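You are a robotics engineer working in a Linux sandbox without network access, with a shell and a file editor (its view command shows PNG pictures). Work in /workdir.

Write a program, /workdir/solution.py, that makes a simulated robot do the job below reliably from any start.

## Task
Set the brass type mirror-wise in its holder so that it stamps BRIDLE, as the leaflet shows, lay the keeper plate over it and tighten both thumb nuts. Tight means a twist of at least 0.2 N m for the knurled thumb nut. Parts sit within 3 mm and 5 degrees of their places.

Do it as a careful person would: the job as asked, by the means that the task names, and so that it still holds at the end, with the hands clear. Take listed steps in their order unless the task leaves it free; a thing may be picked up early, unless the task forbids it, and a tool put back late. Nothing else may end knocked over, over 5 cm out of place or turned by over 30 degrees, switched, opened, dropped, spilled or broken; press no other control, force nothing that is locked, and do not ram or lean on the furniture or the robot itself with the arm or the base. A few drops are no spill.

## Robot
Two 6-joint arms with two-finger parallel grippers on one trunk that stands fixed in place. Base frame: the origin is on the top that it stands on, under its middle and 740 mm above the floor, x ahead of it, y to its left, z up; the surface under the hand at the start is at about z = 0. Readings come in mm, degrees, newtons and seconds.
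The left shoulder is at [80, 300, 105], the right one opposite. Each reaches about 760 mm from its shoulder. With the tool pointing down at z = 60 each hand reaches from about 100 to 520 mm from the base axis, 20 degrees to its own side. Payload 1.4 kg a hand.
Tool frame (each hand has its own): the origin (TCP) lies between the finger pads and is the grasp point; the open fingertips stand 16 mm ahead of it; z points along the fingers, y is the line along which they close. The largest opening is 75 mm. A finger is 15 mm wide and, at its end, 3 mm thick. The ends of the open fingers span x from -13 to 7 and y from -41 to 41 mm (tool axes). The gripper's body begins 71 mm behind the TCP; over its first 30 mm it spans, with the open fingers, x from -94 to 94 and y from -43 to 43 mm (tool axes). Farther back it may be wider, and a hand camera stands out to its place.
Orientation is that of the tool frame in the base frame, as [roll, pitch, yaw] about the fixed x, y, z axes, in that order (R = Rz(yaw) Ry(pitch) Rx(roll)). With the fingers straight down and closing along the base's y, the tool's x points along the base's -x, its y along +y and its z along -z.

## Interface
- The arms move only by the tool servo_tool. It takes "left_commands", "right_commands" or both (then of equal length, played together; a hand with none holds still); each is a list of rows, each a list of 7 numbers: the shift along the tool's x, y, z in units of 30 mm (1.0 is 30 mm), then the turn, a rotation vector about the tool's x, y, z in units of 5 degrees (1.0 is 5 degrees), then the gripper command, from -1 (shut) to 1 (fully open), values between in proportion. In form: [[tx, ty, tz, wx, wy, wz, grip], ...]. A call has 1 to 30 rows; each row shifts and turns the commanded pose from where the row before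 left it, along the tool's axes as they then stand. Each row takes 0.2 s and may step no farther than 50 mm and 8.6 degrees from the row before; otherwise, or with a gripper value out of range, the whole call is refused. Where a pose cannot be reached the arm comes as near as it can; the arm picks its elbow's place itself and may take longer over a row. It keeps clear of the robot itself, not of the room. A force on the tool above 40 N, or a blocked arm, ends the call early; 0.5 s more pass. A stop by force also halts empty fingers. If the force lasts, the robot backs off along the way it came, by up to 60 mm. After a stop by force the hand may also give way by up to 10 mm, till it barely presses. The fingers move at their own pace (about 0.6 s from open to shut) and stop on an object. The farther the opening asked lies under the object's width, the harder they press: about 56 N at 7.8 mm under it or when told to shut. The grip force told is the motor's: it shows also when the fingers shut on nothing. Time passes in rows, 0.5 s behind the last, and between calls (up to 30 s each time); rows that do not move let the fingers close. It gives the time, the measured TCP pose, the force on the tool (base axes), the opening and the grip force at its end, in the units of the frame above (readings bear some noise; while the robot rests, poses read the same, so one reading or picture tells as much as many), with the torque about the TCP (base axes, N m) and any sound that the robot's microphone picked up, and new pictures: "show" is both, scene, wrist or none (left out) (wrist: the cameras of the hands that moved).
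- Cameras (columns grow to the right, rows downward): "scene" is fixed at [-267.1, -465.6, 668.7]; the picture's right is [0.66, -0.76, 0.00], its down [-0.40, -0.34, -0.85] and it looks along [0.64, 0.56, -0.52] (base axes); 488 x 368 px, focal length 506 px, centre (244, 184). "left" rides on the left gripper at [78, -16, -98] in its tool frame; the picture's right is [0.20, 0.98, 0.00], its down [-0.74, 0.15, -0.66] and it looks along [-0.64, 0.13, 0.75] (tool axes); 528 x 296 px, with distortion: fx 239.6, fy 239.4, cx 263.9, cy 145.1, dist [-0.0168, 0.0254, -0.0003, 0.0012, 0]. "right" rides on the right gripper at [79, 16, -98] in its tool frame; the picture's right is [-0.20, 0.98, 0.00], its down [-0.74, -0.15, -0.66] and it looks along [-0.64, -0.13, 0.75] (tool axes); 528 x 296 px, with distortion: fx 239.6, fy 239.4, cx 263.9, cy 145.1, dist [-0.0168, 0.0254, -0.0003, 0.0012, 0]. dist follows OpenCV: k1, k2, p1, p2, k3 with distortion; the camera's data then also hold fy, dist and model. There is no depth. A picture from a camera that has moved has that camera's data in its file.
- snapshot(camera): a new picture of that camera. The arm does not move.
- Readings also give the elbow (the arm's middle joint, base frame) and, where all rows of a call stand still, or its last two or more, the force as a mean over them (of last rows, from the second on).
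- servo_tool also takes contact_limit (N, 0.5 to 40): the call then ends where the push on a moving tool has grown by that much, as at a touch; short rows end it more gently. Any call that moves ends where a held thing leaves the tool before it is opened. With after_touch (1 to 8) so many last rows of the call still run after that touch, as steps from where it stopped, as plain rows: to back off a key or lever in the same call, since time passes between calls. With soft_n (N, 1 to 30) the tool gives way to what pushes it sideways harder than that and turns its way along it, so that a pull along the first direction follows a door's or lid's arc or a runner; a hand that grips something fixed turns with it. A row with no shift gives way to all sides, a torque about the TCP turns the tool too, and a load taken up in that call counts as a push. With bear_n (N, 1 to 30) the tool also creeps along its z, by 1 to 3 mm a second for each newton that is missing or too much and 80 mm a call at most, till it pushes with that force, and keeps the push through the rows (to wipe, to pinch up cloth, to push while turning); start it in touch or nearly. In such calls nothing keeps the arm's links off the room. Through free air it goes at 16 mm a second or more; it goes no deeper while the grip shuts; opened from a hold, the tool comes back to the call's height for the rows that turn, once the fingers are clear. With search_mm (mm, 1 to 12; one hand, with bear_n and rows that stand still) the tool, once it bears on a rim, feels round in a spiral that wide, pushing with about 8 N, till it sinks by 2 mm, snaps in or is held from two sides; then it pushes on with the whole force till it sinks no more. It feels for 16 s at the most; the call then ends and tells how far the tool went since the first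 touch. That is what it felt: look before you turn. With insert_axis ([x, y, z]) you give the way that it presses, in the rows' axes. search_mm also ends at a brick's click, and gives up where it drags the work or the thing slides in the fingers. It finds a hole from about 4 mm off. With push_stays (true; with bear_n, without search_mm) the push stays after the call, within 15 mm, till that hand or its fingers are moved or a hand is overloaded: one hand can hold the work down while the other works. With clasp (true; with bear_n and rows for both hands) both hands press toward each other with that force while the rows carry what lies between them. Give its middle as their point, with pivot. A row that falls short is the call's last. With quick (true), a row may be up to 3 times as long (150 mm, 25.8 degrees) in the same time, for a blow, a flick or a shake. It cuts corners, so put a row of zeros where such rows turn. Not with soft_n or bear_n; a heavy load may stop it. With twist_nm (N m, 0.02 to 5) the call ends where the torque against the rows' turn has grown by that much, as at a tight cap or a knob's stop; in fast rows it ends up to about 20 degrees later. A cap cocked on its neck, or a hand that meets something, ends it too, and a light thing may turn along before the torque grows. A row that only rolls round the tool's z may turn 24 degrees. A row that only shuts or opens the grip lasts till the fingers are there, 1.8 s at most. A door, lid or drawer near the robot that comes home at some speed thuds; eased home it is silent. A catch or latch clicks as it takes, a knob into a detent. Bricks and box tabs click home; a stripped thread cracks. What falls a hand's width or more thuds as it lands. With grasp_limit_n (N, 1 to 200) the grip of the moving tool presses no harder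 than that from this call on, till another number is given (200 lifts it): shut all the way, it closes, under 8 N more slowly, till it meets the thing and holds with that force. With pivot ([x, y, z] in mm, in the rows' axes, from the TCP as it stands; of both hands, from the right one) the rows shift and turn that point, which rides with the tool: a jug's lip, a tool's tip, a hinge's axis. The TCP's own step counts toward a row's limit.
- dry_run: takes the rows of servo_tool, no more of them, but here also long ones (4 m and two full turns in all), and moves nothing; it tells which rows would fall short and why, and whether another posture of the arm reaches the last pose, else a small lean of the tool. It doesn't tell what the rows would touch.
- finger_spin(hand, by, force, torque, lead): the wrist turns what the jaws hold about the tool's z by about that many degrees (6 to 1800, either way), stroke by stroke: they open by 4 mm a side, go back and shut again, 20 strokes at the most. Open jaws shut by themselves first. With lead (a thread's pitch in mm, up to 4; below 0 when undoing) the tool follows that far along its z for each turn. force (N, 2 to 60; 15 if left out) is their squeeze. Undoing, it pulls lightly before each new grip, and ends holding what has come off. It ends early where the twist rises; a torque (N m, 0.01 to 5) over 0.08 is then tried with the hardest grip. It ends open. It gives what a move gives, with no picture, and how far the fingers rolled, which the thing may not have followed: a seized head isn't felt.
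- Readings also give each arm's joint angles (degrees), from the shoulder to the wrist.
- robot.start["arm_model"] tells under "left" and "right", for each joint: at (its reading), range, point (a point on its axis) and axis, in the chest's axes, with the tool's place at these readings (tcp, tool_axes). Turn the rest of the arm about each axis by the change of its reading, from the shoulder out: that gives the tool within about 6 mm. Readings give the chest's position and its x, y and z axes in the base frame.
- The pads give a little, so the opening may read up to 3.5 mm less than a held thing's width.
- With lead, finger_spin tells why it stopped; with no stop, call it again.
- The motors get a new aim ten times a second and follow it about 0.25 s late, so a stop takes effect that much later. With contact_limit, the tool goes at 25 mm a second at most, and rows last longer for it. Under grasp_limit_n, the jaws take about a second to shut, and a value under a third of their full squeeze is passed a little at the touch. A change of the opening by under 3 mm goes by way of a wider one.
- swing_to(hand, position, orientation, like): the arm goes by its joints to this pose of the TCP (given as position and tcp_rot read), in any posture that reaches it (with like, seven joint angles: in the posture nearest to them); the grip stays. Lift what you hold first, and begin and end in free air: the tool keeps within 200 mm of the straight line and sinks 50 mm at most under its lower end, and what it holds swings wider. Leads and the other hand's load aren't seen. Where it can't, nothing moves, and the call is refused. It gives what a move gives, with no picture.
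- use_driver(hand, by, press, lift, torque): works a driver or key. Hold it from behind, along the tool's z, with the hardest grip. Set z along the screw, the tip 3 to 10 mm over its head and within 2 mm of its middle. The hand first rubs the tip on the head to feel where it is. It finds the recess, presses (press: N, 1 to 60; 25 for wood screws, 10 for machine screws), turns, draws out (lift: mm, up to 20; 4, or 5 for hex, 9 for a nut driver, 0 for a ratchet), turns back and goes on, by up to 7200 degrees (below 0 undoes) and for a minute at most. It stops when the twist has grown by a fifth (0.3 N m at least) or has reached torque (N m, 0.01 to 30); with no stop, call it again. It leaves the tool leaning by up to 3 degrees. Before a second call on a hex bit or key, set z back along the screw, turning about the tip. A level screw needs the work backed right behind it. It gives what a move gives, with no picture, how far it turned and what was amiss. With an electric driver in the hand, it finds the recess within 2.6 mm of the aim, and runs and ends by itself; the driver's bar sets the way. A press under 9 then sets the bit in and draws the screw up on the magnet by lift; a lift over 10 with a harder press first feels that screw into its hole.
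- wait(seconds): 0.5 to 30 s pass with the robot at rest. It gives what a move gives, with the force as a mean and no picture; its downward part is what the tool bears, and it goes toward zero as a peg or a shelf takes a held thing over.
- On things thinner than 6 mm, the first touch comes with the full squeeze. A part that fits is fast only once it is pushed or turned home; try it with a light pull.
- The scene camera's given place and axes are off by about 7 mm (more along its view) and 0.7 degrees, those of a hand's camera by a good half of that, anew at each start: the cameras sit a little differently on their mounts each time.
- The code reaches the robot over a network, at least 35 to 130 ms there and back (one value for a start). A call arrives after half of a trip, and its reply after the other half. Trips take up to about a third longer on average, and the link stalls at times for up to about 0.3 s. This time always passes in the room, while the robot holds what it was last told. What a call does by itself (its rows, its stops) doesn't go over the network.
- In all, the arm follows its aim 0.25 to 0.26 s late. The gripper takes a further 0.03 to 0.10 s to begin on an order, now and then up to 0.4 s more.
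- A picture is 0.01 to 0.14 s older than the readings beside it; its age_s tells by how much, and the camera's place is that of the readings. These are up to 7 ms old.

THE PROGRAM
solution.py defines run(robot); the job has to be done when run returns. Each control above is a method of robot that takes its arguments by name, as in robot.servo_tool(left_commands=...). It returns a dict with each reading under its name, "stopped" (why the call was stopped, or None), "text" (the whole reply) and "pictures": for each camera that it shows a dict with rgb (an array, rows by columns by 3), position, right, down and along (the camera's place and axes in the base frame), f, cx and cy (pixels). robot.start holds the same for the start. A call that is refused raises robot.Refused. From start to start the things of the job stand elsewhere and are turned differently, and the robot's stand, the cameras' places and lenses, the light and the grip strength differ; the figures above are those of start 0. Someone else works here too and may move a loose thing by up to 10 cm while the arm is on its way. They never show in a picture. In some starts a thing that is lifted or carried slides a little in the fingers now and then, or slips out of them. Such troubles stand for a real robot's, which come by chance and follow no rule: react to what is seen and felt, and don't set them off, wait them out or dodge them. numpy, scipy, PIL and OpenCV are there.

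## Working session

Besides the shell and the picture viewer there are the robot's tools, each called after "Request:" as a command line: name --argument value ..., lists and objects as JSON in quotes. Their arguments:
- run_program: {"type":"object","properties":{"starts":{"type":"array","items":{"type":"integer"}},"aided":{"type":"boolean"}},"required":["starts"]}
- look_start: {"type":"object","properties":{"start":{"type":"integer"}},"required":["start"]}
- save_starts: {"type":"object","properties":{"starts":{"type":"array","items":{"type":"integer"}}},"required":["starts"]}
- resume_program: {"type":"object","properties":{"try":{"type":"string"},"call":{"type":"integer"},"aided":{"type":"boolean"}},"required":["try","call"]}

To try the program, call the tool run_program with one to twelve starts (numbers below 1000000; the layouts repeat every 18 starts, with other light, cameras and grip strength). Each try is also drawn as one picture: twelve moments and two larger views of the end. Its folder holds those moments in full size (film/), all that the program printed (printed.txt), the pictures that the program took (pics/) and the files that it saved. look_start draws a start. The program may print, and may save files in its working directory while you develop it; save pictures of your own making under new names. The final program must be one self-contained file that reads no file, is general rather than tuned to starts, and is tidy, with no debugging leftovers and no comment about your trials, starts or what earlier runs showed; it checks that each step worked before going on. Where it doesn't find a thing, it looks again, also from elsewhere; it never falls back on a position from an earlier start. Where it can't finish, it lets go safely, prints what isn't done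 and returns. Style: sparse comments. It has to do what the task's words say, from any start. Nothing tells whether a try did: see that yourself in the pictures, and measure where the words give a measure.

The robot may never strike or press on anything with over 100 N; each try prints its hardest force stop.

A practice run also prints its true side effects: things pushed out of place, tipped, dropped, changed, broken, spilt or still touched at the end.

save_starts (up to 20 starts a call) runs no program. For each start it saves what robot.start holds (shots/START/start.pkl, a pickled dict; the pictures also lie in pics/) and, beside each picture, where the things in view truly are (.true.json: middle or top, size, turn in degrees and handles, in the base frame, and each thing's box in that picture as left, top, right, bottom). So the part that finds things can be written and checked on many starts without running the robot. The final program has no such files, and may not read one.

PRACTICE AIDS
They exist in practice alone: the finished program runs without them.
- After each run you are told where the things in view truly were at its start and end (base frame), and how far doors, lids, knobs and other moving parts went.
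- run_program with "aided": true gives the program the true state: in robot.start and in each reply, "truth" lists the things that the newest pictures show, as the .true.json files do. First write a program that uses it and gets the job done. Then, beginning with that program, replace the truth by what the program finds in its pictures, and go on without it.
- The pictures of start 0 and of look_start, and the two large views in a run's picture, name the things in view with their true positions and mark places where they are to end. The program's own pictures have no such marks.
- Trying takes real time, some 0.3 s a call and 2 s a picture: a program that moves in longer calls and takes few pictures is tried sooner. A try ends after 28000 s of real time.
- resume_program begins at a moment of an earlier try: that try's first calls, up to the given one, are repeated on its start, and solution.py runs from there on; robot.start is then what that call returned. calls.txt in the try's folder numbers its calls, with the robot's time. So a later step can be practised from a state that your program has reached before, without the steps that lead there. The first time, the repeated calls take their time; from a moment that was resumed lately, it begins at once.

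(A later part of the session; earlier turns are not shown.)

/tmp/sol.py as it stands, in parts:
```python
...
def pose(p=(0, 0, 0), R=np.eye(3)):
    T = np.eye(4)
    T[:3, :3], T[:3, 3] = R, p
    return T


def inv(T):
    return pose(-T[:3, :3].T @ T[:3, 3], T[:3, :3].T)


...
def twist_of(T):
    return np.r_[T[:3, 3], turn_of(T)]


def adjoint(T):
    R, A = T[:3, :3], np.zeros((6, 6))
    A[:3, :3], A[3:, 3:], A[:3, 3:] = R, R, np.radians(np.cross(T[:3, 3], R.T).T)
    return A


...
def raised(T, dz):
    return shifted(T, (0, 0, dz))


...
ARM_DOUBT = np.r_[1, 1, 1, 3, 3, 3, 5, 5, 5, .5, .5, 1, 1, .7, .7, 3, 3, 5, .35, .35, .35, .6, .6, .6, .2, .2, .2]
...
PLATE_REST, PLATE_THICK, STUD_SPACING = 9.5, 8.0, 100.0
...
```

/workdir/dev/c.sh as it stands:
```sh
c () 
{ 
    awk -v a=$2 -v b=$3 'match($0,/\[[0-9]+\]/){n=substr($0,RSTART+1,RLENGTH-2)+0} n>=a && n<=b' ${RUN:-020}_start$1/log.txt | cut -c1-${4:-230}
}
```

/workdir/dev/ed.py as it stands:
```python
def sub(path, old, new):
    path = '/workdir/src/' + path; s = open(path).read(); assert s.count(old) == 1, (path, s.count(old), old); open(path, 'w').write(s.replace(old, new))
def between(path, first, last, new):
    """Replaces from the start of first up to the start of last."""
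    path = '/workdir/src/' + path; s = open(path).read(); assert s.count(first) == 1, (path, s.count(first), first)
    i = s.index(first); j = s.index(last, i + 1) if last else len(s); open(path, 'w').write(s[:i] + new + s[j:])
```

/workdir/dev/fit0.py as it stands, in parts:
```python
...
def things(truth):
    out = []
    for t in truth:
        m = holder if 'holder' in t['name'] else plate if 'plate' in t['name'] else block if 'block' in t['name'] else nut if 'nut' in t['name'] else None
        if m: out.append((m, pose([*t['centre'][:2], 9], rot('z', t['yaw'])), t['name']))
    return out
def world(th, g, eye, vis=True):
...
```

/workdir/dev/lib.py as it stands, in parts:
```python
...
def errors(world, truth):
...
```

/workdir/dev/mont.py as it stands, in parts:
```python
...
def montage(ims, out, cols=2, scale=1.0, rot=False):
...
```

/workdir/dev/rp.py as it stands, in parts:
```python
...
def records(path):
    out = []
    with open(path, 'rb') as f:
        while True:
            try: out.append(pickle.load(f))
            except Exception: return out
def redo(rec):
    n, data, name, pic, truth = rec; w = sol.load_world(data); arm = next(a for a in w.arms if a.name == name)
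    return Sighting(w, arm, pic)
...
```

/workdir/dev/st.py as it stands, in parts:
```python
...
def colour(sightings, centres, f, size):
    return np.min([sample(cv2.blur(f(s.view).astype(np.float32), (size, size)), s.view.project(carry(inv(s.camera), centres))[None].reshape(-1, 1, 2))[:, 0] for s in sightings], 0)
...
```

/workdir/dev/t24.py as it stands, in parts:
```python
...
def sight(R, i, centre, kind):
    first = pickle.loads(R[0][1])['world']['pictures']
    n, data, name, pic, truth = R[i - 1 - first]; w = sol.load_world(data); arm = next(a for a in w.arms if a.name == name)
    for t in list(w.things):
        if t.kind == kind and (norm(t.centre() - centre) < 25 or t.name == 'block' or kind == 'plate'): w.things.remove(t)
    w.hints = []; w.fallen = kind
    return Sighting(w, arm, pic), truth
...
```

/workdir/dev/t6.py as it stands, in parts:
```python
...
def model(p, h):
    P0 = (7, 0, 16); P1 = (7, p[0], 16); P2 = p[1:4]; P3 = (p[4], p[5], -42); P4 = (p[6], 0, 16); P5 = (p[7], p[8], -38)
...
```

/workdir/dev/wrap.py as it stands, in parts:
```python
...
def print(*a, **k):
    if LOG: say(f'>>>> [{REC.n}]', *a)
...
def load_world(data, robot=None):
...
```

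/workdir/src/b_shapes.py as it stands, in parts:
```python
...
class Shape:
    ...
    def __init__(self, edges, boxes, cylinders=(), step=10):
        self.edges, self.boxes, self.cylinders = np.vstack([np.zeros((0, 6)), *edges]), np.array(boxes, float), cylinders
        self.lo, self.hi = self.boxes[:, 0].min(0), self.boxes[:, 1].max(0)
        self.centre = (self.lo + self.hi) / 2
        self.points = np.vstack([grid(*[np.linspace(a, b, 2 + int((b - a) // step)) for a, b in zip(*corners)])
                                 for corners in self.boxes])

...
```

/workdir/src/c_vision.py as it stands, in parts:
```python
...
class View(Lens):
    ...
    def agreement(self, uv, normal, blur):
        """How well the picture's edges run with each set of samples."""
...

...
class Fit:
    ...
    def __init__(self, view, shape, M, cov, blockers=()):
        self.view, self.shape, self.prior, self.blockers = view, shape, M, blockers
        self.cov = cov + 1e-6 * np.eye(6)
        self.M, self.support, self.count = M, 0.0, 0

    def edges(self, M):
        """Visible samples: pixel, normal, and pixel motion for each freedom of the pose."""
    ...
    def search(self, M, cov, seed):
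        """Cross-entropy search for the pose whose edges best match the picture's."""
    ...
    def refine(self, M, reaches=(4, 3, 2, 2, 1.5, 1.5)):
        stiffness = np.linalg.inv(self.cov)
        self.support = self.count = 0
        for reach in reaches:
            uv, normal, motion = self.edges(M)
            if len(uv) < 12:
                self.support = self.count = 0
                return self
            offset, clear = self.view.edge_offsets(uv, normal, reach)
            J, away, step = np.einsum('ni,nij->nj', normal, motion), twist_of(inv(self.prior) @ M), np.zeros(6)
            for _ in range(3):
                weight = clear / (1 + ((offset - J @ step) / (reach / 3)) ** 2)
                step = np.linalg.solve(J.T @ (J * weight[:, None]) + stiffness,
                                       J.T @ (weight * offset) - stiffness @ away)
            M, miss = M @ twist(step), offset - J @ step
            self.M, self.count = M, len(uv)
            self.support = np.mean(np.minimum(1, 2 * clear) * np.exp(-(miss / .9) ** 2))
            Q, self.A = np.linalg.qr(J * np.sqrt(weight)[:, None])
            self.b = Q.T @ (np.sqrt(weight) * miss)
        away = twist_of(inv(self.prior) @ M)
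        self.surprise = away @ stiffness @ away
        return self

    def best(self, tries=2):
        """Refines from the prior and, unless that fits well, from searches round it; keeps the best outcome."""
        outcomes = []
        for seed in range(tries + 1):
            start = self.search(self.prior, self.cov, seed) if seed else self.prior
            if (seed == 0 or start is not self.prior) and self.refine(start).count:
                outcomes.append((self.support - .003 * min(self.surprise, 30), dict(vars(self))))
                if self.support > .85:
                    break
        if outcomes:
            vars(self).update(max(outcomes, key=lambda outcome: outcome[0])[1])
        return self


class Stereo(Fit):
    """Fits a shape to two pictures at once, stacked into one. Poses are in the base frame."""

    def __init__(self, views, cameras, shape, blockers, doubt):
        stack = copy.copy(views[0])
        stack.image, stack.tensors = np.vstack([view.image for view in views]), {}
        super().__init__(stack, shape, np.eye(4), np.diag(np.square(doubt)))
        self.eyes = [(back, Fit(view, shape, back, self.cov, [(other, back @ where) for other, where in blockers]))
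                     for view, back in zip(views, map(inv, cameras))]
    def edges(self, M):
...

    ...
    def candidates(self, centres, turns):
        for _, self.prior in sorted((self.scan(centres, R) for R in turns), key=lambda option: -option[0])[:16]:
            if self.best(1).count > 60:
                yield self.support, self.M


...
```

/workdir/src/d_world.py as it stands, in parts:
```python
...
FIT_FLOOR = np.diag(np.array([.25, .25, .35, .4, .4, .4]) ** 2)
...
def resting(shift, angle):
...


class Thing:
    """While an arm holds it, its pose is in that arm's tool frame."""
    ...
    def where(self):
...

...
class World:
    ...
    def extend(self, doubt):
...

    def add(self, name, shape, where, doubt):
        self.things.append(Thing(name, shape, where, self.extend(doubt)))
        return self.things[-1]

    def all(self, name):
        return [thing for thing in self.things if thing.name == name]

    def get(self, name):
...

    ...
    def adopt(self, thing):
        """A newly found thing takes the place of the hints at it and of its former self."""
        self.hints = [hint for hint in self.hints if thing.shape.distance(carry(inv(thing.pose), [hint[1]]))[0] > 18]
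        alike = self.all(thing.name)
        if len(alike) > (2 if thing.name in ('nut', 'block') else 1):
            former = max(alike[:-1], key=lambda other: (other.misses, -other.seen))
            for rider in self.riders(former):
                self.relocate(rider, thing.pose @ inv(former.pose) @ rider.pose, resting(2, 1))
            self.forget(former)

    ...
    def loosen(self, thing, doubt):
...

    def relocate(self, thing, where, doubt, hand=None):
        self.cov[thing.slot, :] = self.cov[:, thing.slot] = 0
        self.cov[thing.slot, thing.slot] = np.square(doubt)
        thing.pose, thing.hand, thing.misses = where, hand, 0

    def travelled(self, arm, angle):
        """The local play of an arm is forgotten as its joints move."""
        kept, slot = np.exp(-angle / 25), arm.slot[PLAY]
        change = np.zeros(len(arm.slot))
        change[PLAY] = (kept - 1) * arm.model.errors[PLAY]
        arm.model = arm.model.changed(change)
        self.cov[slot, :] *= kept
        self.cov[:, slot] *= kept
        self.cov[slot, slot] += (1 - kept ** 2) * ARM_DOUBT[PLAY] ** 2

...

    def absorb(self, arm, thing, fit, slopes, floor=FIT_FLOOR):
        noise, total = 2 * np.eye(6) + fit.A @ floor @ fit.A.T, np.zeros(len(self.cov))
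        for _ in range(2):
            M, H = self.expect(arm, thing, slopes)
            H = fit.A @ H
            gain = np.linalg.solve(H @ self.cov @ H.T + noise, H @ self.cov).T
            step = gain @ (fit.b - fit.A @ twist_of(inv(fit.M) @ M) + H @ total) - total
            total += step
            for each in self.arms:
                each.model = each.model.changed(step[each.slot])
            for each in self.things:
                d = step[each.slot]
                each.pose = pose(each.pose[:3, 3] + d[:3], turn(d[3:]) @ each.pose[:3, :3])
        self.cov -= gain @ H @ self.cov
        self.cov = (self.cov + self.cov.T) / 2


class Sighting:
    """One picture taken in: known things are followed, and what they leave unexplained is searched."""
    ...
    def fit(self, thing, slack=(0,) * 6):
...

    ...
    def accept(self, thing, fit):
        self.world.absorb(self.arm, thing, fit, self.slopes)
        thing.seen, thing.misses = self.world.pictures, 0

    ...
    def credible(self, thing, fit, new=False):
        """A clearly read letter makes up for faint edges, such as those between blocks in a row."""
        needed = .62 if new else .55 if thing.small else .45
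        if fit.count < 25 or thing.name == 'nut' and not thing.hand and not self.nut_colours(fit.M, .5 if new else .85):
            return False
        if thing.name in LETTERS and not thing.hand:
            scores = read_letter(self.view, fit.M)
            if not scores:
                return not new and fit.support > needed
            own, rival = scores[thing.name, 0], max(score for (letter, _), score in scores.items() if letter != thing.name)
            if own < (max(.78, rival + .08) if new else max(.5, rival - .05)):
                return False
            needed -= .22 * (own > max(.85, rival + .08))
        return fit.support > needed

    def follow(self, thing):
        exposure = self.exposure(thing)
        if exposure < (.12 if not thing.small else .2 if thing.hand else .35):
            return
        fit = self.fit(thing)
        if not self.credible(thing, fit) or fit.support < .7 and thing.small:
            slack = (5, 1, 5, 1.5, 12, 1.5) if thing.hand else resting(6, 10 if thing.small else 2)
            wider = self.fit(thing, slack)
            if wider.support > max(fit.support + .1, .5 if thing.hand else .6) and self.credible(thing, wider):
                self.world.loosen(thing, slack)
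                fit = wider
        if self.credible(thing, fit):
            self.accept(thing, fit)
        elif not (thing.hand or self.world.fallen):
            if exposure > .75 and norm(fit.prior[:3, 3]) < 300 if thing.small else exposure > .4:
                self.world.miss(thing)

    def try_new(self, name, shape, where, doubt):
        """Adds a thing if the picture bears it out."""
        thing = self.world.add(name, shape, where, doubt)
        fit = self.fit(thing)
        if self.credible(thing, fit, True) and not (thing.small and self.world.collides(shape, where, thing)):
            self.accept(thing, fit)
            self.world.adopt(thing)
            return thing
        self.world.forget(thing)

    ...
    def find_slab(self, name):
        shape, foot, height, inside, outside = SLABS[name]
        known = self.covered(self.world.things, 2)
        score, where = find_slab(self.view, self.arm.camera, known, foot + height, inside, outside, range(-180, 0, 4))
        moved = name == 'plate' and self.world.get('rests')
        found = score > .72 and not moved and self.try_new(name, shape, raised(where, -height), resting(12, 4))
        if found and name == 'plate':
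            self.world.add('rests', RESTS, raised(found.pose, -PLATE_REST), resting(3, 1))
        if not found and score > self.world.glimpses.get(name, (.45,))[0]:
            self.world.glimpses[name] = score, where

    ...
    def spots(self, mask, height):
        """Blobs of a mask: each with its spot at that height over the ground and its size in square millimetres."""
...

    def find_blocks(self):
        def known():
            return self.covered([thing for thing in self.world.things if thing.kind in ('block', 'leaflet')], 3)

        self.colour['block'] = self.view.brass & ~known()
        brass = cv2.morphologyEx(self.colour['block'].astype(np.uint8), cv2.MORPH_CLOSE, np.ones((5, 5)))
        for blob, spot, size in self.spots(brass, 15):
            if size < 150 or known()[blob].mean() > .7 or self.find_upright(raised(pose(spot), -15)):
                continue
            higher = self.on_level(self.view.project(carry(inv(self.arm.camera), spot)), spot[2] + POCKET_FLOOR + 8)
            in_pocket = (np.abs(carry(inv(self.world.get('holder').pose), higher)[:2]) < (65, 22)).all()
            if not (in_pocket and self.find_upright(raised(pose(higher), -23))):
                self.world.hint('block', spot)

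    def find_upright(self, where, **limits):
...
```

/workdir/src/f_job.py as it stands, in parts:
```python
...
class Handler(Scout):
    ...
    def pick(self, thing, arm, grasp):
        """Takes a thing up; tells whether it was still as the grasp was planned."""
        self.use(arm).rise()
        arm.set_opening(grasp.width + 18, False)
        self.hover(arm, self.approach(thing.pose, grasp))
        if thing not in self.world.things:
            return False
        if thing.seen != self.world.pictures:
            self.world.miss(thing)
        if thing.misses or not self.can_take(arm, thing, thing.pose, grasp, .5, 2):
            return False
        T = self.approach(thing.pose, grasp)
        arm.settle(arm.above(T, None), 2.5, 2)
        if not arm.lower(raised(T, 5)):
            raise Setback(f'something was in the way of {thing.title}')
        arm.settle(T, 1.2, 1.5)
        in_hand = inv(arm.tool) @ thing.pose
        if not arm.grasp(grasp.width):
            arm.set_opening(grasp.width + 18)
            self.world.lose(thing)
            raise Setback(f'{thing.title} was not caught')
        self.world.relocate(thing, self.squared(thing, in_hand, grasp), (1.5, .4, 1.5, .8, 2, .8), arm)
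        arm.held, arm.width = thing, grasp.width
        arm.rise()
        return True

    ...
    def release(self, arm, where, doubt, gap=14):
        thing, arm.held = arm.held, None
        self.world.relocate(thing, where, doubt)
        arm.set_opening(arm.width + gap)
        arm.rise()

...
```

View /tmp/m.png

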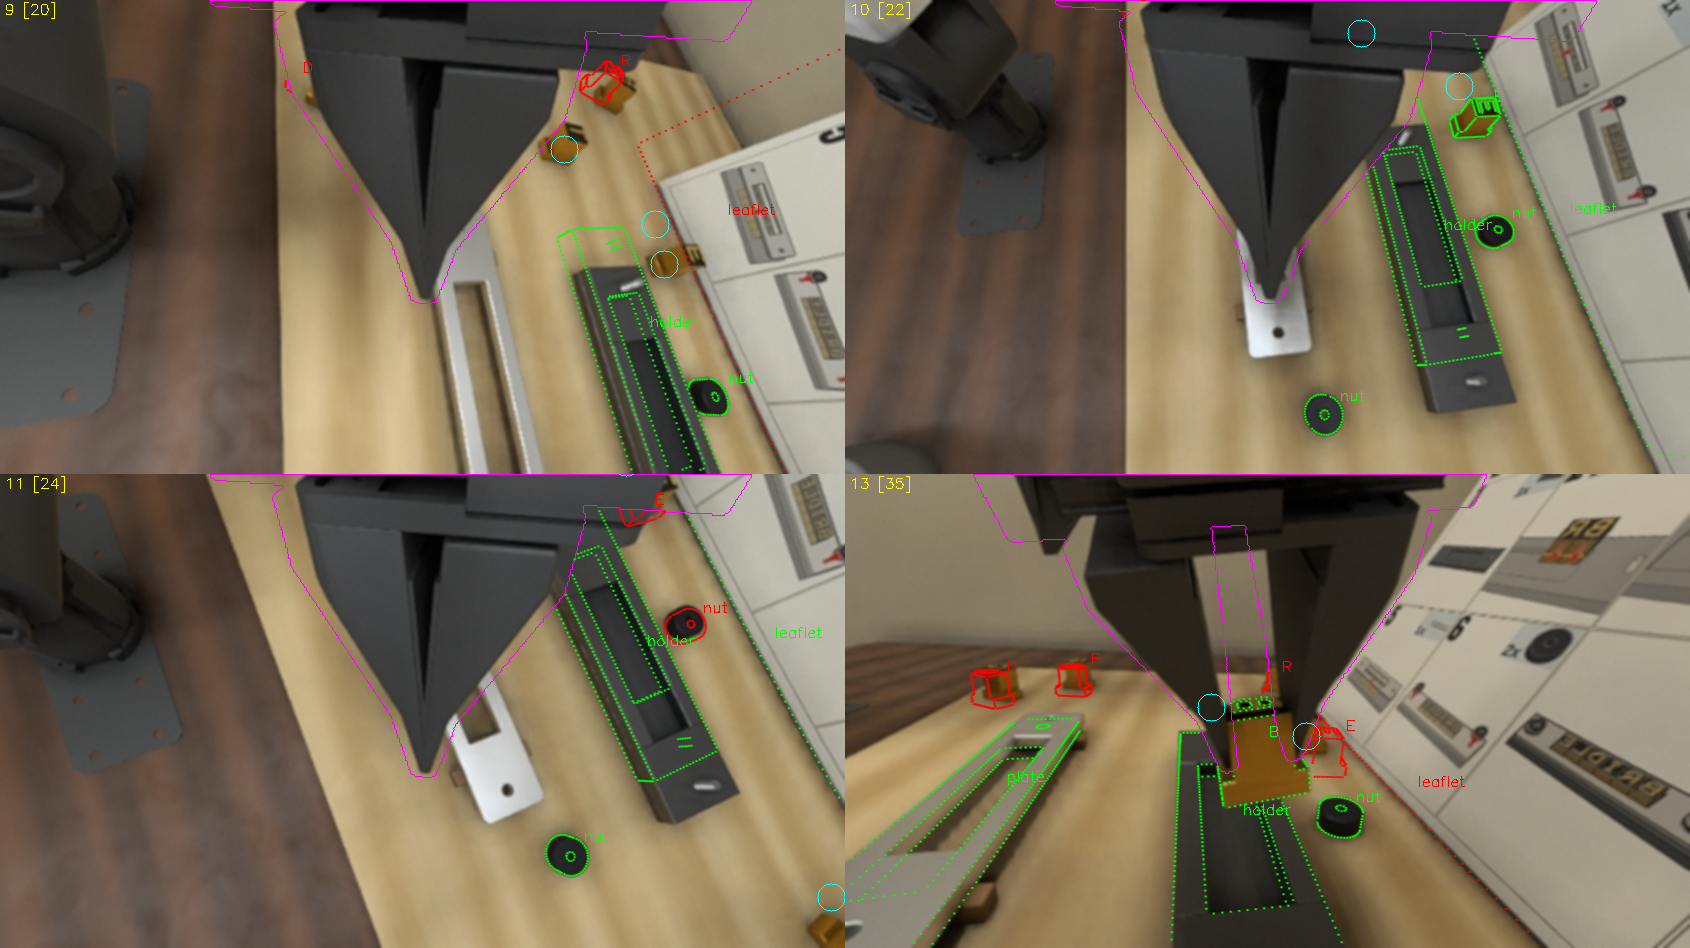

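```bash
cd /workdir/dev; python3 - <<'EOF'
from ed import *
sub('b_shapes.py', "        self.centre = (self.lo + self.hi) / 2\n", "        self.centre, self.long = (self.lo + self.hi) / 2, self.hi[0] > 100\n")
sub('c_vision.py', "        self.M, self.support, self.count = M, 0.0, 0\n", "        self.M, self.support, self.ends, self.count = M, 0.0, 0.0, 0\n")
sub('c_vision.py', '''            self.M, self.count = M, len(uv)
            self.support = np.mean(np.minimum(1, 2 * clear) * np.exp(-(miss / .9) ** 2))
''', '''            matched, crosswise = np.minimum(1, 2 * clear) * np.exp(-(miss / .9) ** 2), np.abs(J[:, 0]) > .1
            self.M, self.count = M, len(uv)
            self.support, self.ends = matched.mean(), matched[crosswise].sum() / (crosswise.sum() + 8)
''')
between('c_vision.py', '    def best(self', 'class Stereo', '''    def slid(self):
        """The pose, slid along the shape's length, at which its crosswise edges match best."""
        def score(M):
            uv, normal, motion = self.edges(M)
            crosswise = np.abs((normal * motion[..., 0]).sum(1)) > .1
            n = crosswise.sum()
            return self.view.agreement(uv[None, crosswise], normal[crosswise], 1.6)[0] * n / (n + 20) if n else 0

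        return max((self.M @ pose((shift, 0, 0)) for shift in range(-100, 101, 2)), key=score)

    def best(self, tries=2):
        """Refines from the prior and, unless that fits well, from searches round it; keeps the best outcome."""
        outcomes = []
        for seed in range(tries + 1):
            start = self.search(self.prior, self.cov, seed) if seed else self.prior
            if (seed == 0 or start is not self.prior) and self.refine(start).count:
                outcomes.append((self.support - .003 * min(self.surprise, 30), dict(vars(self))))
                if self.support > .85:
                    break
        if outcomes:
            vars(self).update(max(outcomes, key=lambda outcome: outcome[0])[1])
        if self.shape.long and self.support > .3 and self.ends < .4:
            other = copy.copy(self).refine(self.slid())
            if other.support > self.support + .03 and other.ends > max(.42, self.ends + .2):
                return other
        return self


''')
sub('c_vision.py', '''            if self.best(1).count > 60:
                yield self.support, self.M
''', '''            fit = self.best(1)
            if fit.count > 60:
                yield fit.support, fit.M
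''')
sub('d_world.py', '''        self.world.absorb(self.arm, thing, fit, self.slopes)
        thing.seen''', '''        """A long part whose ends do not match tells nothing of its place along its length."""
        lengthwise = np.diag([100. * (thing.shape.long and fit.ends < .3), 0, 0, 0, 0, 0]) ** 2
        if thing.shape.long and fit.surprise > 60:
            self.world.loosen(thing, np.r_[np.abs(thing.pose[:3, :3] @ twist_of(inv(fit.prior) @ fit.M)[:3]), 0, 0, 0])
        self.world.absorb(self.arm, thing, fit, self.slopes, FIT_FLOOR + lengthwise)
        thing.seen''')
sub('d_world.py', "slopes, floor=FIT_FLOOR):", "slopes, floor):")
EOF
cat > t35.py <<'EOF'
"""statistics of the ends of long parts"""
from rp import *
from multiprocessing import Pool
import glob
rows, CUR = [], {}
_acc = Sighting.accept
def acc(self, thing, fit):
    if thing.shape.long:
        d = twist_of(inv(fit.prior) @ fit.M)
        rows.append((CUR['run'], self.world.pictures, self.arm.name[0], thing.name + '*' * bool(thing.hand), fit.support, fit.ends, fit.count, d[0], fit.surprise))
    _acc(self, thing, fit)
Sighting.accept = acc
Sighting.find_blocks = Sighting.find_nuts = lambda self: None
_follow = Sighting.follow
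Sighting.follow = lambda self, thing: _follow(self, thing) if thing.shape.long else None
def work(d):
    rows.clear()
    for rec in records(d + '/sight.pkl'):
        CUR.update(run=d[-3:]); redo(rec)
    return list(rows)
if __name__ == '__main__':
    out = sum(Pool(2).map(work, sorted(glob.glob(f'/workdir/runs/{sys.argv[1]}_*')), 1), [])
    pickle.dump(out, open('/tmp/ends.pkl', 'wb'))
    for name in ('holder', 'plate', 'plate*', 'leaflet'):
        g = [r for r in out if r[3] == name and r[0] != '109']
        print(name, len(g), 'ends', np.percentile([r[5] for r in g], [1, 5, 10, 25, 50, 90]), 'surprise', np.percentile([r[8] for r in g], [50, 90, 99]))
    for r in out:
        if abs(r[7]) > 12 or r[8] > 60: print(*r[:4], *np.round(r[4:], 2))
EOF
time python3 t35.py 020
```

```text
holder 764 ends [0.   0.   0.17 0.46 0.58 0.76] surprise [ 1.36  4.68 11.38]
plate 758 ends [0.   0.08 0.14 0.44 0.59 0.73] surprise [0.99 3.46 9.34]
plate* 30 ends [0.18 0.22 0.32 0.37 0.5  0.63] surprise [1.23 2.62 6.96]
leaflet 683 ends [0.   0.   0.   0.19 0.44 0.72] surprise [ 0.51  3.24 10.05]
109 9 l holder 0.72 0.74 261.0 32.51 71.4
109 10 l holder 0.83 0.79 392.0 31.35 86.96
109 11 l holder 0.68 0.51 380.0 32.08 360.96
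109 18 l leaflet 0.81 0.42 68.0 3.54 95.58
109 27 l holder 0.75 0.61 65.0 24.49 16.5
109 39 r holder 0.63 0.46 323.0 -27.7 22.39
109 39 r plate 0.62 0.51 32.0 -16.19 7.25
109 40 l holder 0.63 0.54 163.0 24.36 164.64
109 42 l holder 0.68 0.65 154.0 20.88 12.18
109 43 l plate 0.8 0.55 349.0 11.04 109.01
109 51 r holder 0.88 0.74 113.0 -24.83 19.16
109 57 l holder 0.75 0.62 200.0 18.45 82.7
109 65 l holder 0.71 0.62 199.0 13.76 6.55
109 74 l plate 0.67 0.66 132.0 18.77 9.94
112 7 l leaflet 0.98 0.78 61.0 -15.76 6.8
real	2m28.629s
user	4m42.772s
sys	0m2.619s
```

```bash
cd /workdir/dev; cat > t36.py <<'EOF'
from rp import *
import glob
_acc = Sighting.accept
def acc(self, thing, fit):
    if thing.name == 'holder':
        d = twist_of(inv(fit.prior) @ fit.M); print('away', d, 'sd', np.sqrt(np.diag(fit.cov)), 'surprise', round(fit.surprise), 'q', self.arm.q)
        print('  conditional sd', 1 / np.sqrt(np.diag(np.linalg.inv(fit.cov))))
    _acc(self, thing, fit)
Sighting.accept = acc
R = records('/workdir/runs/020_start109/sight.pkl'); redo(R[8])
print('final errors / prior sd')
Z = []
for d in sorted(glob.glob('/workdir/runs/0[12][09]_start1??')):
    R = records(d + '/sight.pkl'); w = sol.load_world(R[-1][1])
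    for a in w.arms:
        Z.append(a.model.errors)
        if d.endswith('020_start109'): print(a.name, a.model.errors[:21])
Z = np.array(Z); print('rms ', np.sqrt((Z ** 2).mean(0))[:21]); print('mean', Z.mean(0)[:21]); print('max ', np.abs(Z).max(0)[:21]); print('sd  ', ARM_DOUBT[:21])
EOF
python3 t36.py
```

```text
away [32.51 -8.36 -2.15  0.57  0.36 -4.04] sd [4.42 4.93 5.77 1.04 0.8  1.06] surprise 71 q [ -7.07 -37.61 134.23  69.88  68.37  57.53]
  conditional sd [3.9  4.6  4.12 0.78 0.73 0.99]
final errors / prior sd
left [  1.48   0.5    0.23  -1.78  -0.4    4.76   2.9  -19.09   3.4    0.22  -0.75   0.27  -0.1   -0.97  -0.74   1.6    0.18   9.21  -0.07  -0.13   0.68]
right [-0.21  1.19  2.22 -1.69 -0.35 -0.7  -2.55  2.49  2.91 -0.26 -1.02 -0.08  0.09  0.19 -0.25 -2.43 -3.4  -4.69 -0.01 -0.35 -0.15]
rms  [0.64 0.55 0.56 2.59 1.25 2.16 3.9  5.91 2.53 0.24 0.62 0.31 0.3  0.85 0.72 2.64 2.71 5.11 0.24 0.21 0.22]
mean [-0.03  0.45  0.34  0.49  0.09 -0.1  -0.38  1.23  2.42  0.01 -0.55  0.25 -0.04 -0.8  -0.68  0.6  -1.19  1.94 -0.13 -0.02  0.04]
max  [ 1.57  1.19  2.22  7.14  3.2   5.74  9.12 19.09  4.01  0.63  1.09  0.87  0.93  1.42  1.41  6.21  6.68 19.06  0.57  0.6   0.68]
sd   [1.   1.   1.   3.   3.   3.   5.   5.   5.   0.5  0.5  1.   1.   0.7  0.7  3.   3.   5.   0.35 0.35 0.35]
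```

```bash
cd /workdir/dev; cat > t37.py <<'EOF'
from rp import *
R = records('/workdir/runs/020_start109/sight.pkl')
for i in range(0, 10):
    w = sol.load_world(R[i][1]); a = w.arms[0]
    print('before', i + 1, R[i][2][0], 'sd', np.sqrt(np.diag(w.cov)[a.slot])[:9], 'e', a.model.errors[:9], a.q.round(), [(t.name, t.seen) for t in w.things if t.seen == i])
EOF
python3 t37.py; python3 rp.py 020_start109 2 1.5 6 7 >/dev/null
```

```text
before 1 l sd [1. 1. 1. 3. 3. 3. 5. 5. 5.] e [0. 0. 0. 0. 0. 0. 0. 0. 0.] [ 0. 26. 76. 79. 90.  0.] []
before 2 r sd [1. 1. 1. 3. 3. 3. 5. 5. 5.] e [0. 0. 0. 0. 0. 0. 0. 0. 0.] [ 0. 26. 76. 79. 90.  0.] []
before 3 r sd [1. 1. 1. 3. 3. 3. 5. 5. 5.] e [0. 0. 0. 0. 0. 0. 0. 0. 0.] [-25.  -8. 102.  78.  90.   0.] []
before 4 r sd [1. 1. 1. 3. 3. 3. 5. 5. 5.] e [0. 0. 0. 0. 0. 0. 0. 0. 0.] [-25.  -8. 102.  78.  90.   0.] [('holder', 3), ('leaflet', 3), ('nut', 3)]
before 5 r sd [1. 1. 1. 3. 3. 3. 5. 5. 5.] e [0. 0. 0. 0. 0. 0. 0. 0. 0.] [-25.  -8. 102.  78.  90.   0.] [('holder', 4), ('nut', 4)]
before 6 l sd [1. 1. 1. 3. 3. 3. 5. 5. 5.] e [0. 0. 0. 0. 0. 0. 0. 0. 0.] [-29.   8. 101.  66.  72.  61.] [('B', 5), ('L', 5), ('H', 5)]
before 7 l sd [0.87 0.89 0.95 1.35 0.81 1.13 2.67 2.93 2.48] e [-0.08  0.03  0.06  0.11 -0.87 -1.2  -1.37 -2.53  3.36] [-38.  14.  92.  50.  79.  64.] [('D', 6), ('R', 6), ('P', 6)]
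before 8 r sd [0.87 0.89 0.95 1.35 0.81 1.13 2.67 2.93 2.48] e [-0.08  0.03  0.06  0.11 -0.87 -1.2  -1.37 -2.53  3.36] [-26.  -8. 102.  77.  90.  -0.] []
before 9 l sd [0.87 0.89 0.95 1.35 0.81 1.13 2.67 2.93 2.48] e [-0.08  0.03  0.06  0.11 -0.87 -1.2  -1.37 -2.53  3.36] [ -7. -38. 134.  70.  68.  58.] [('L', 8), ('H', 8)]
before 10 l sd [0.7  0.76 0.94 1.25 0.71 0.86 1.93 2.8  2.32] e [-0.51  0.87  0.06 -1.03 -1.48 -0.57  0.15 -4.18  2.7 ] [26. -3. 98. 79. 71. 94.] [('holder', 9), ('nut', 9)]
```

View /tmp/m.png

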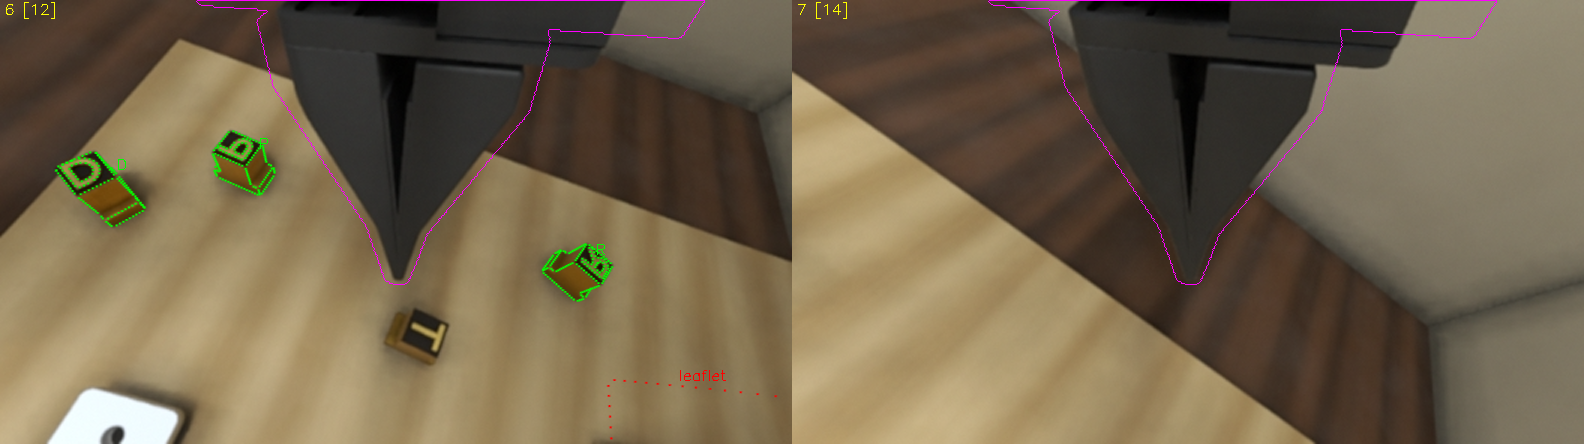

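```bash
cd /workdir/dev; python3 - <<'EOF'
from ed import *
between('d_world.py', '    def add(self, name', '    def all(self', '''    def add(self, name, shape, where, doubt, anchor=None):
        thing = Thing(name, shape, where, self.extend(np.zeros(6)))
        self.relocate(thing, where, doubt, anchor or self.get('holder'))
        self.things.append(thing)
        return thing

''')
between('d_world.py', '    def relocate(self', '    def travelled(self', '''    def relocate(self, thing, where, doubt, anchor=None, hand=None):
        """The doubt is reckoned from the thing that serves as an anchor, or from the hand."""
        self.cov[thing.slot, :] = self.cov[:, thing.slot] = 0
        if anchor:
            slopes = adjoint(pose(anchor.pose[:3, 3] - where[:3, 3]))
            self.cov[thing.slot, :] = slopes @ self.cov[anchor.slot, :]
            self.cov[:, thing.slot] = self.cov[:, anchor.slot] @ slopes.T
        self.cov[thing.slot, thing.slot] += np.square(doubt)
        thing.pose, thing.hand, thing.misses = where, hand, 0

''')
sub('d_world.py', "rider.pose, resting(2, 1))", "rider.pose, resting(2, 1), thing)")
sub('d_world.py', "raised(found.pose, -PLATE_REST), resting(3, 1))", "raised(found.pose, -PLATE_REST), resting(3, 1), found)")
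sub('d_world.py', '''        """Adds a thing if the picture bears it out."""''', '''        """Adds a thing if the picture bears it out. Its place comes from this picture, so it says nothing of the arm."""''')
sub('d_world.py', '''            self.accept(thing, fit)
            self.world.adopt(thing)
''', '''            self.world.cov[thing.slot, thing.slot] += np.square([50, 50, 0, 0, 0, 6 * doubt[5]])
            self.accept(thing, fit)
            self.world.adopt(thing)
''')
sub('d_world.py', "        if fit.count < 25 or thing.name == 'nut'", "        if fit.count < 25 or new and thing.shape.long and fit.ends < .3:\n            return False\n        if thing.name == 'nut'")
sub('f_job.py', "(1.5, .4, 1.5, .8, 2, .8), arm)", "(1.5, .4, 1.5, .8, 2, .8), hand=arm)")
sub('f_job.py', "self.world.relocate(thing, where, doubt)", "self.world.relocate(thing, where, doubt, self.world.get('holder'))")
EOF
cat > t38.py <<'EOF'
from rp import *
R = records('/workdir/runs/020_start109/sight.pkl'); S = redo(R[5]); v = S.view
im = R[5][3]['rgb'][..., ::-1].copy(); m = im.copy(); m[v.brass] = (255, 0, 255); m[S.colour['block']] = (0, 0, 255)
montage([np.ascontiguousarray(cv2.resize(x, None, fx=1.6, fy=1.6, interpolation=cv2.INTER_NEAREST)[::-1, ::-1]) for x in (im, m)], '/tmp/m.png', 2)
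print([(s.round(), round(z)) for _, s, z in S.spots(cv2.morphologyEx(S.colour['block'].astype(np.uint8), cv2.MORPH_CLOSE, np.ones((5, 5))), 15)])
EOF
python3 t38.py
```

```text
[(array([211., 398.,  24.]), 665), (array([513., 434.,  24.]), 914), (array([275., 441.,  24.]), 814), (array([395., 364.,  24.]), 125), (array([420., 366.,  24.]), 48), (array([413., 353.,  24.]), 34)]
```

View /tmp/m.png

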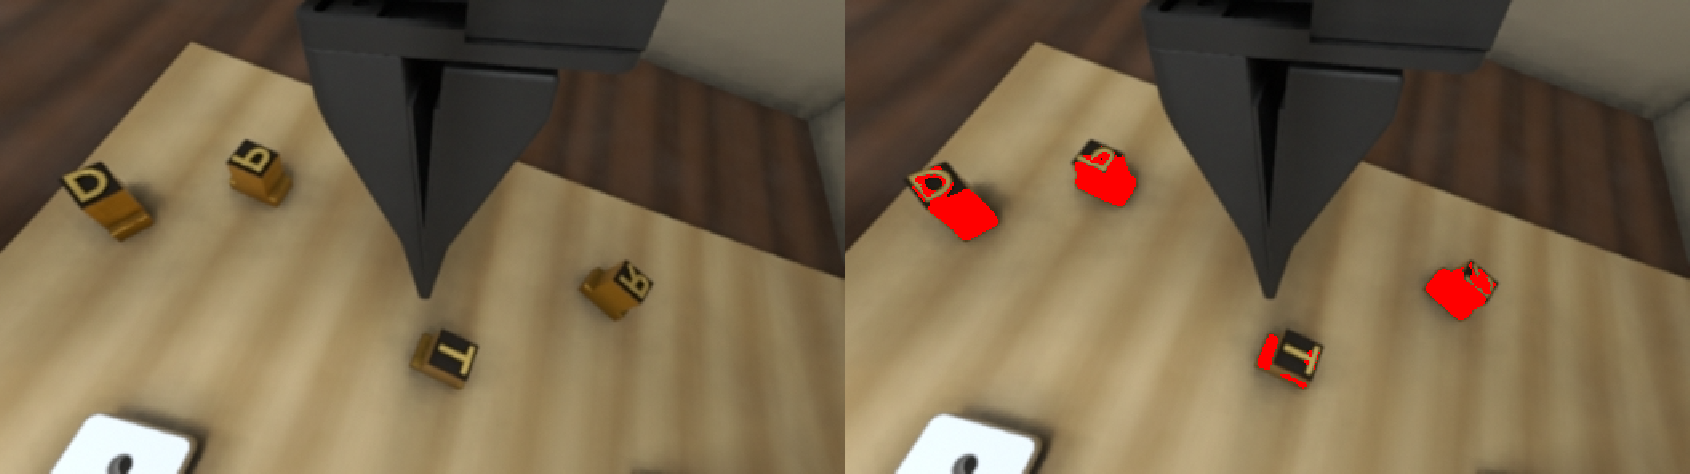

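```bash
cd /workdir/dev; python3 - <<'EOF'
from ed import *
sub('d_world.py', "if size < 150 or known()[blob]", "if size < 60 or known()[blob]")
sub('d_world.py', "if not (in_pocket and self.find_upright(raised(pose(higher), -23))):", "if not (in_pocket and self.find_upright(raised(pose(higher), -23))) and size > 150:")
EOF
cd ../runs; . ../dev/c.sh; c 109 222 320 215 | grep -v " move \[" | sed 's/ hints.*//; s/leaflet@[-0-9,]* | //'
```

```text
  [224] pic 55 l 0.6s holder -0.5,0.5,0.3,-2 | nut! | D! | E 2.4,-20.9,-0.0,-2 | plate 0.8,3.5,0.6,-2 | T 5.4,-16.8,-0.0,-2 | L* 1.2,-18.7,0.2,-1
    [226] press -> L [-31.64   0.77  18.34] rot [ 0.82  0.15 -0.33] F [-2.2  1.   6.1] M [0.12 0.02 0.04] 
[226] work_down 
    [227] press -> L [-30.69   0.66  18.34] rot [ 0.81  0.05 -0.23] F [-0.5  3.  12.8] M [ 0.25  0.23 -0.05] 
    [228] press -> L [-30.31   0.69  18.75] rot [ 0.67 -0.45  0.45] F [-1.2  1.8  6.8] M [ 0.14 -0.09  0.02] 
    [229] press -> L [-30.17   0.89  18.46] rot [ 0.67 -0.55  0.45] F [-2.3  1.9  9.7] M [ 0.2  -0.07  0.  ] 
    [230] press -> L [-27.83   4.35  18.93] rot [ 0.84 -0.86  0.74] F [1.4 1.7 6.9] M [ 0.14 -0.06  0.03] 
    [231] press -> L [-26.34   3.75  18.11] rot [ 0.84 -0.76  0.44] F [-0.8  1.9 10.6] M [ 0.19 -0.09  0.07] 
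    [232] press -> L [-25.6    5.49  18.38] rot [ 1.63 -0.82  0.13] F [0.3 0.1 7.8] M [ 0.14 -0.04  0.04] 
    [233] press -> L [-25.16   5.53  18.01] rot [ 1.72 -0.93  0.33] F [-1.6  1.3  9.2] M [ 0.19 -0.1   0.03] 
    [234] press -> L [-24.25   5.83  18.35] rot [ 1.76 -1.62  0.2 ] F [-3.   0.9  5.9] M [ 0.08 -0.07  0.03] 
    [235] press -> L [-24.25   6.08  18.07] rot [ 1.86 -1.63  0.2 ] F [-0.2  1.8 11.6] M [ 0.18 -0.08  0.06] 
    [236] press -> L [-22.05   8.29  18.76] rot [ 2.15 -1.85  0.49] F [-1.5 -0.5  5.3] M [ 0.03 -0.06 -0.02] 
  [241] pic 56 l 0.7s holder -0.6,0.5,0.4,-2 | nut! | D! | E 2.4,-20.8,-0.0,-2 | plate 0.8,3.5,0.6,-2 | T 5.4,-16.8,-0.0,-2 | L* 0.5,-19.6,0.3,-2
    [243] press -> L [-33.15   1.34  18.8 ] rot [ 1.47  0.38 -0.15] F [-2.4  2.   7.2] M [ 0.12  0.12 -0.02] 
[243] work_down 
    [244] press -> L [-30.14   2.33  18.54] rot [ 1.02 -0.28 -0.07] F [-0.5  2.4 11.1] M [ 0.18  0.17 -0.06] 
    [245] press -> L [-26.43   5.24  18.75] rot [ 0.87 -0.98  0.31] F [-2.9  2.   6.9] M [ 0.13 -0.13  0.01] 
    [246] press -> L [-26.48   5.36  18.61] rot [ 1.15 -1.1   0.2 ] F [-1.   1.3 12.3] M [ 0.24 -0.11  0.02] 
    [247] press -> L [-26.28   5.79  18.97] rot [ 0.97 -0.89  0.31] F [0.9 1.  9.8] M [ 0.2  -0.07  0.05] 
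    [248] press -> L [-25.99   5.68  18.57] rot [ 0.96 -1.08  0.21] F [-1.6  1.2 13.4] M [ 0.2  -0.13  0.05] 
    [249] press -> L [-26.01   6.09  18.87] rot [ 0.98 -0.78  0.12] F [-0.6  1.3  9.4] M [ 0.19 -0.06 -0.01] 
    [250] press -> L [-25.85   6.19  18.51] rot [ 1.66 -0.94  0.11] F [-0.8  1.6 12.9] M [ 0.23 -0.11  0.05] 
    [251] press -> L [-24.43   7.12  18.68] rot [ 1.3  -1.71  0.28] F [-2.6  2.5  6.8] M [ 0.15 -0.06  0.03] 
    [252] press -> L [-24.43   7.36  18.51] rot [ 1.4  -1.71  0.28] F [-1.   1.9 11.5] M [ 0.16 -0.08  0.02] 
    [253] press -> L [-22.32   8.95  18.93] rot [ 1.86 -2.15  0.26] F [ 1.1 -0.3  8.3] M [ 0.11 -0.03  0.01] 
>>>> [254] Setback: the L block did not go into the pocket.
[256] set_aside [370. 310.] -178
  [258] pic 57 l 0.3s holder -1.2,-6.7,-0.0,-2 | nut! | D! | E 2.5,-20.7,-0.1,-2 | nut -0.8,-21.2,-0.6,0 | T 5.4,-16.9,-0.0,-2 | L* 3.0,-16.6,1.3,-2
  [266] pic 58 l 0.8s holder -0.9,-6.0,-0.3,-2 | nut! | B -2.9,-20.3,-0.3,-0 | D -2.4,-19.8,0.1,-1 | E 2.5,-20.6,-0.1,-2 | T 5.2,-16.8,-0.0,-2 | L 3.7,-16.2,-0.1,-2 | R -3.1,-20.0,-0.1,-1
[266] check_row 
  [268] pic 59 l 0.3s holder -1.0,-5.9,-0.3,-2 | nut! | B -2.5,-19.8,-0.5,-1 | D -2.0,-19.7,0.1,-2 | T 5.1,-16.9,-0.0,-1 | R -2.7,-19.7,-0.2,-1
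[268] check_row 
  [270] pic 60 l 0.9s holder -0.8,-5.9,-0.5,-1 | nut! | B -2.4,-19.8,-0.7,-1 | D -2.0,-19.4,-0.2,-2 | E 2.4,-20.6,-0.1,-2 | nut -0.8,-21.1,-0.6,0 | R -2.6,-19.7,-0.2,-1
[270] move_aside D [414.04 124.55  35.82] tilt 1
>>>> [270] Setback: no hand can take the D block.
  [272] pic 61 l 0.5s holder -0.7,-5.9,-0.5,-1 | nut! | B -2.4,-19.7,-0.7,-1 | E 2.4,-20.6,-0.1,-2 | nut -0.7,-21.1,-0.6,0 | R -2.5,-19.7,-0.2,-1
[272] check_row 
  [274] pic 62 l 0.4s holder -0.6,-6.2,-0.7,-1 | nut! | B -2.4,-19.6,-0.6,-1 | nut -0.7,-21.1,-0.6,0 | R -2.6,-19.6,-0.1,-1
[274] check_row 
  [276] pic 63 l 0.4s holder -0.7,-6.2,-0.8,-1 | nut! | B -2.4,-19.6,-0.6,-1 | R -2.7,-19.6,-0.1,-1
[276] move_aside I [414.61 117.91  35.49] tilt 1
[276] pick I left at [414.47 117.97] grasp [  0. -10.   0.] cost 14.463143400823881
  [278] pic 64 l 0.4s holder -0.7,-6.1,-0.6,-2 | nut -4.1,-15.7,-0.2,0 | plate 0.9,2.4,0.5,-2 | nut -0.7,-21.1,-0.6,0 | I -1.5,-5.8,-0.5,-1 | R -2.6,-19.6,-0.2,-1
[284] set_aside [220.  35.] 31
  [286] pic 65 l 0.5s holder -0.1,-19.4,-0.6,-2 | nut -4.3,-16.5,-0.5,0 | plate 0.8,2.4,0.4,-2 | I* -19.9,-24.3,0.1,-1
[292] move_aside R [413.77  70.16  35.85] tilt 0
[292] pick R left at [413.75  70.15] grasp [  0.   0. 180.] cost 3.0489216018338543
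  [294] pic 66 l 0.5s holder -1.0,-19.4,-0.6,-2 | nut -4.4,-16.5,-0.5,0 | B -2.2,-18.7,-0.4,-1 | plate 0.6,2.4,0.4,-2 | nut -0.7,-21.1,-0.6,0 | R -2.7,-10.9,-10.1,0
[294] choose_grasp 
[294] pick B left at [412.68  64.33] grasp [-16.   0. 179.] cost 14.210903564362265
  [296] pic 67 l 0.4s holder -1.2,-19.5,-0.6,-2 | nut -4.6,-16.8,-0.4,0 | B -2.4,-18.7,-0.5,-1 | plate 0.5,2.5,0.4,-2 | nut -0.8,-21.2,-0.6,0 | I -4.3,-15.3,-0.2,-1 | R -3.0,-11.5,-10.1,-0
  [305] pic 68 l 0.8s holder -1.3,-20.0,-0.6,-2 | nut -4.8,-16.9,-0.5,0 | B* -2.6,-19.5,0.2,-1 | plate 0.5,2.4,0.4,-2 | nut -0.8,-21.2,-0.6,0 | I -4.2,-15.5,-0.2,-1
  [308] pic 69 l 0.4s holder -1.3,-20.0,-0.6,-2 | nut -4.9,-16.9,-0.4,0 | B* -2.7,-20.4,0.2,-1 | plate 0.5,2.4,0.5,-2 | nut -0.8,-21.2,-0.6,0
    [310] press -> B [52.03  0.02 10.83] rot [0.85 0.42 0.04] F [-1.   2.3 -0.3] M [-0.04 -0.01  0.04] 
    [311] press -> B [52.78 -0.03 10.91] rot [ 0.32 -0.14  0.34] F [-2.2  3.3  2.3] M [ 0.04 -0.01 -0.02] 
  [315] pic 70 l 0.3s holder -1.6,-20.2,-0.7,-2 | nut -5.0,-17.0,-0.4,0 | B -3.8,-19.2,-0.6,-1 | plate 0.4,2.3,0.5,-2 | nut -0.8,-21.3,-0.6,0 | I -4.3,-15.5,-0.2,-1 | R -2.5,-12.8,-10.2,-0
[315] choose_grasp 
[315] move_aside R [412.52  91.17  25.79] tilt 0
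>>>> [315] Setback: no hand can take the R block.
  [317] pic 71 l 0.5s holder -1.6,-20.0,-0.6,-2 | B -3.8,-19.2,-0.5,-1 | E 2.4,-20.7,-0.1,-2 | nut -0.8,-21.2,-0.6,0 | R -2.4,-20.2,-0.1,-2
[317] check_row 
  [319] pic 72 l 0.2s holder -1.5,-19.9,-0.6,-2 | B -3.6,-19.2,-0.4,-1 | E 2.4,-20.7,-0.1,-2 | nut -0.8,-21.2,-0.6,0 | R -2.2,-20.2,-0.1,-2
[319] check_row 
```

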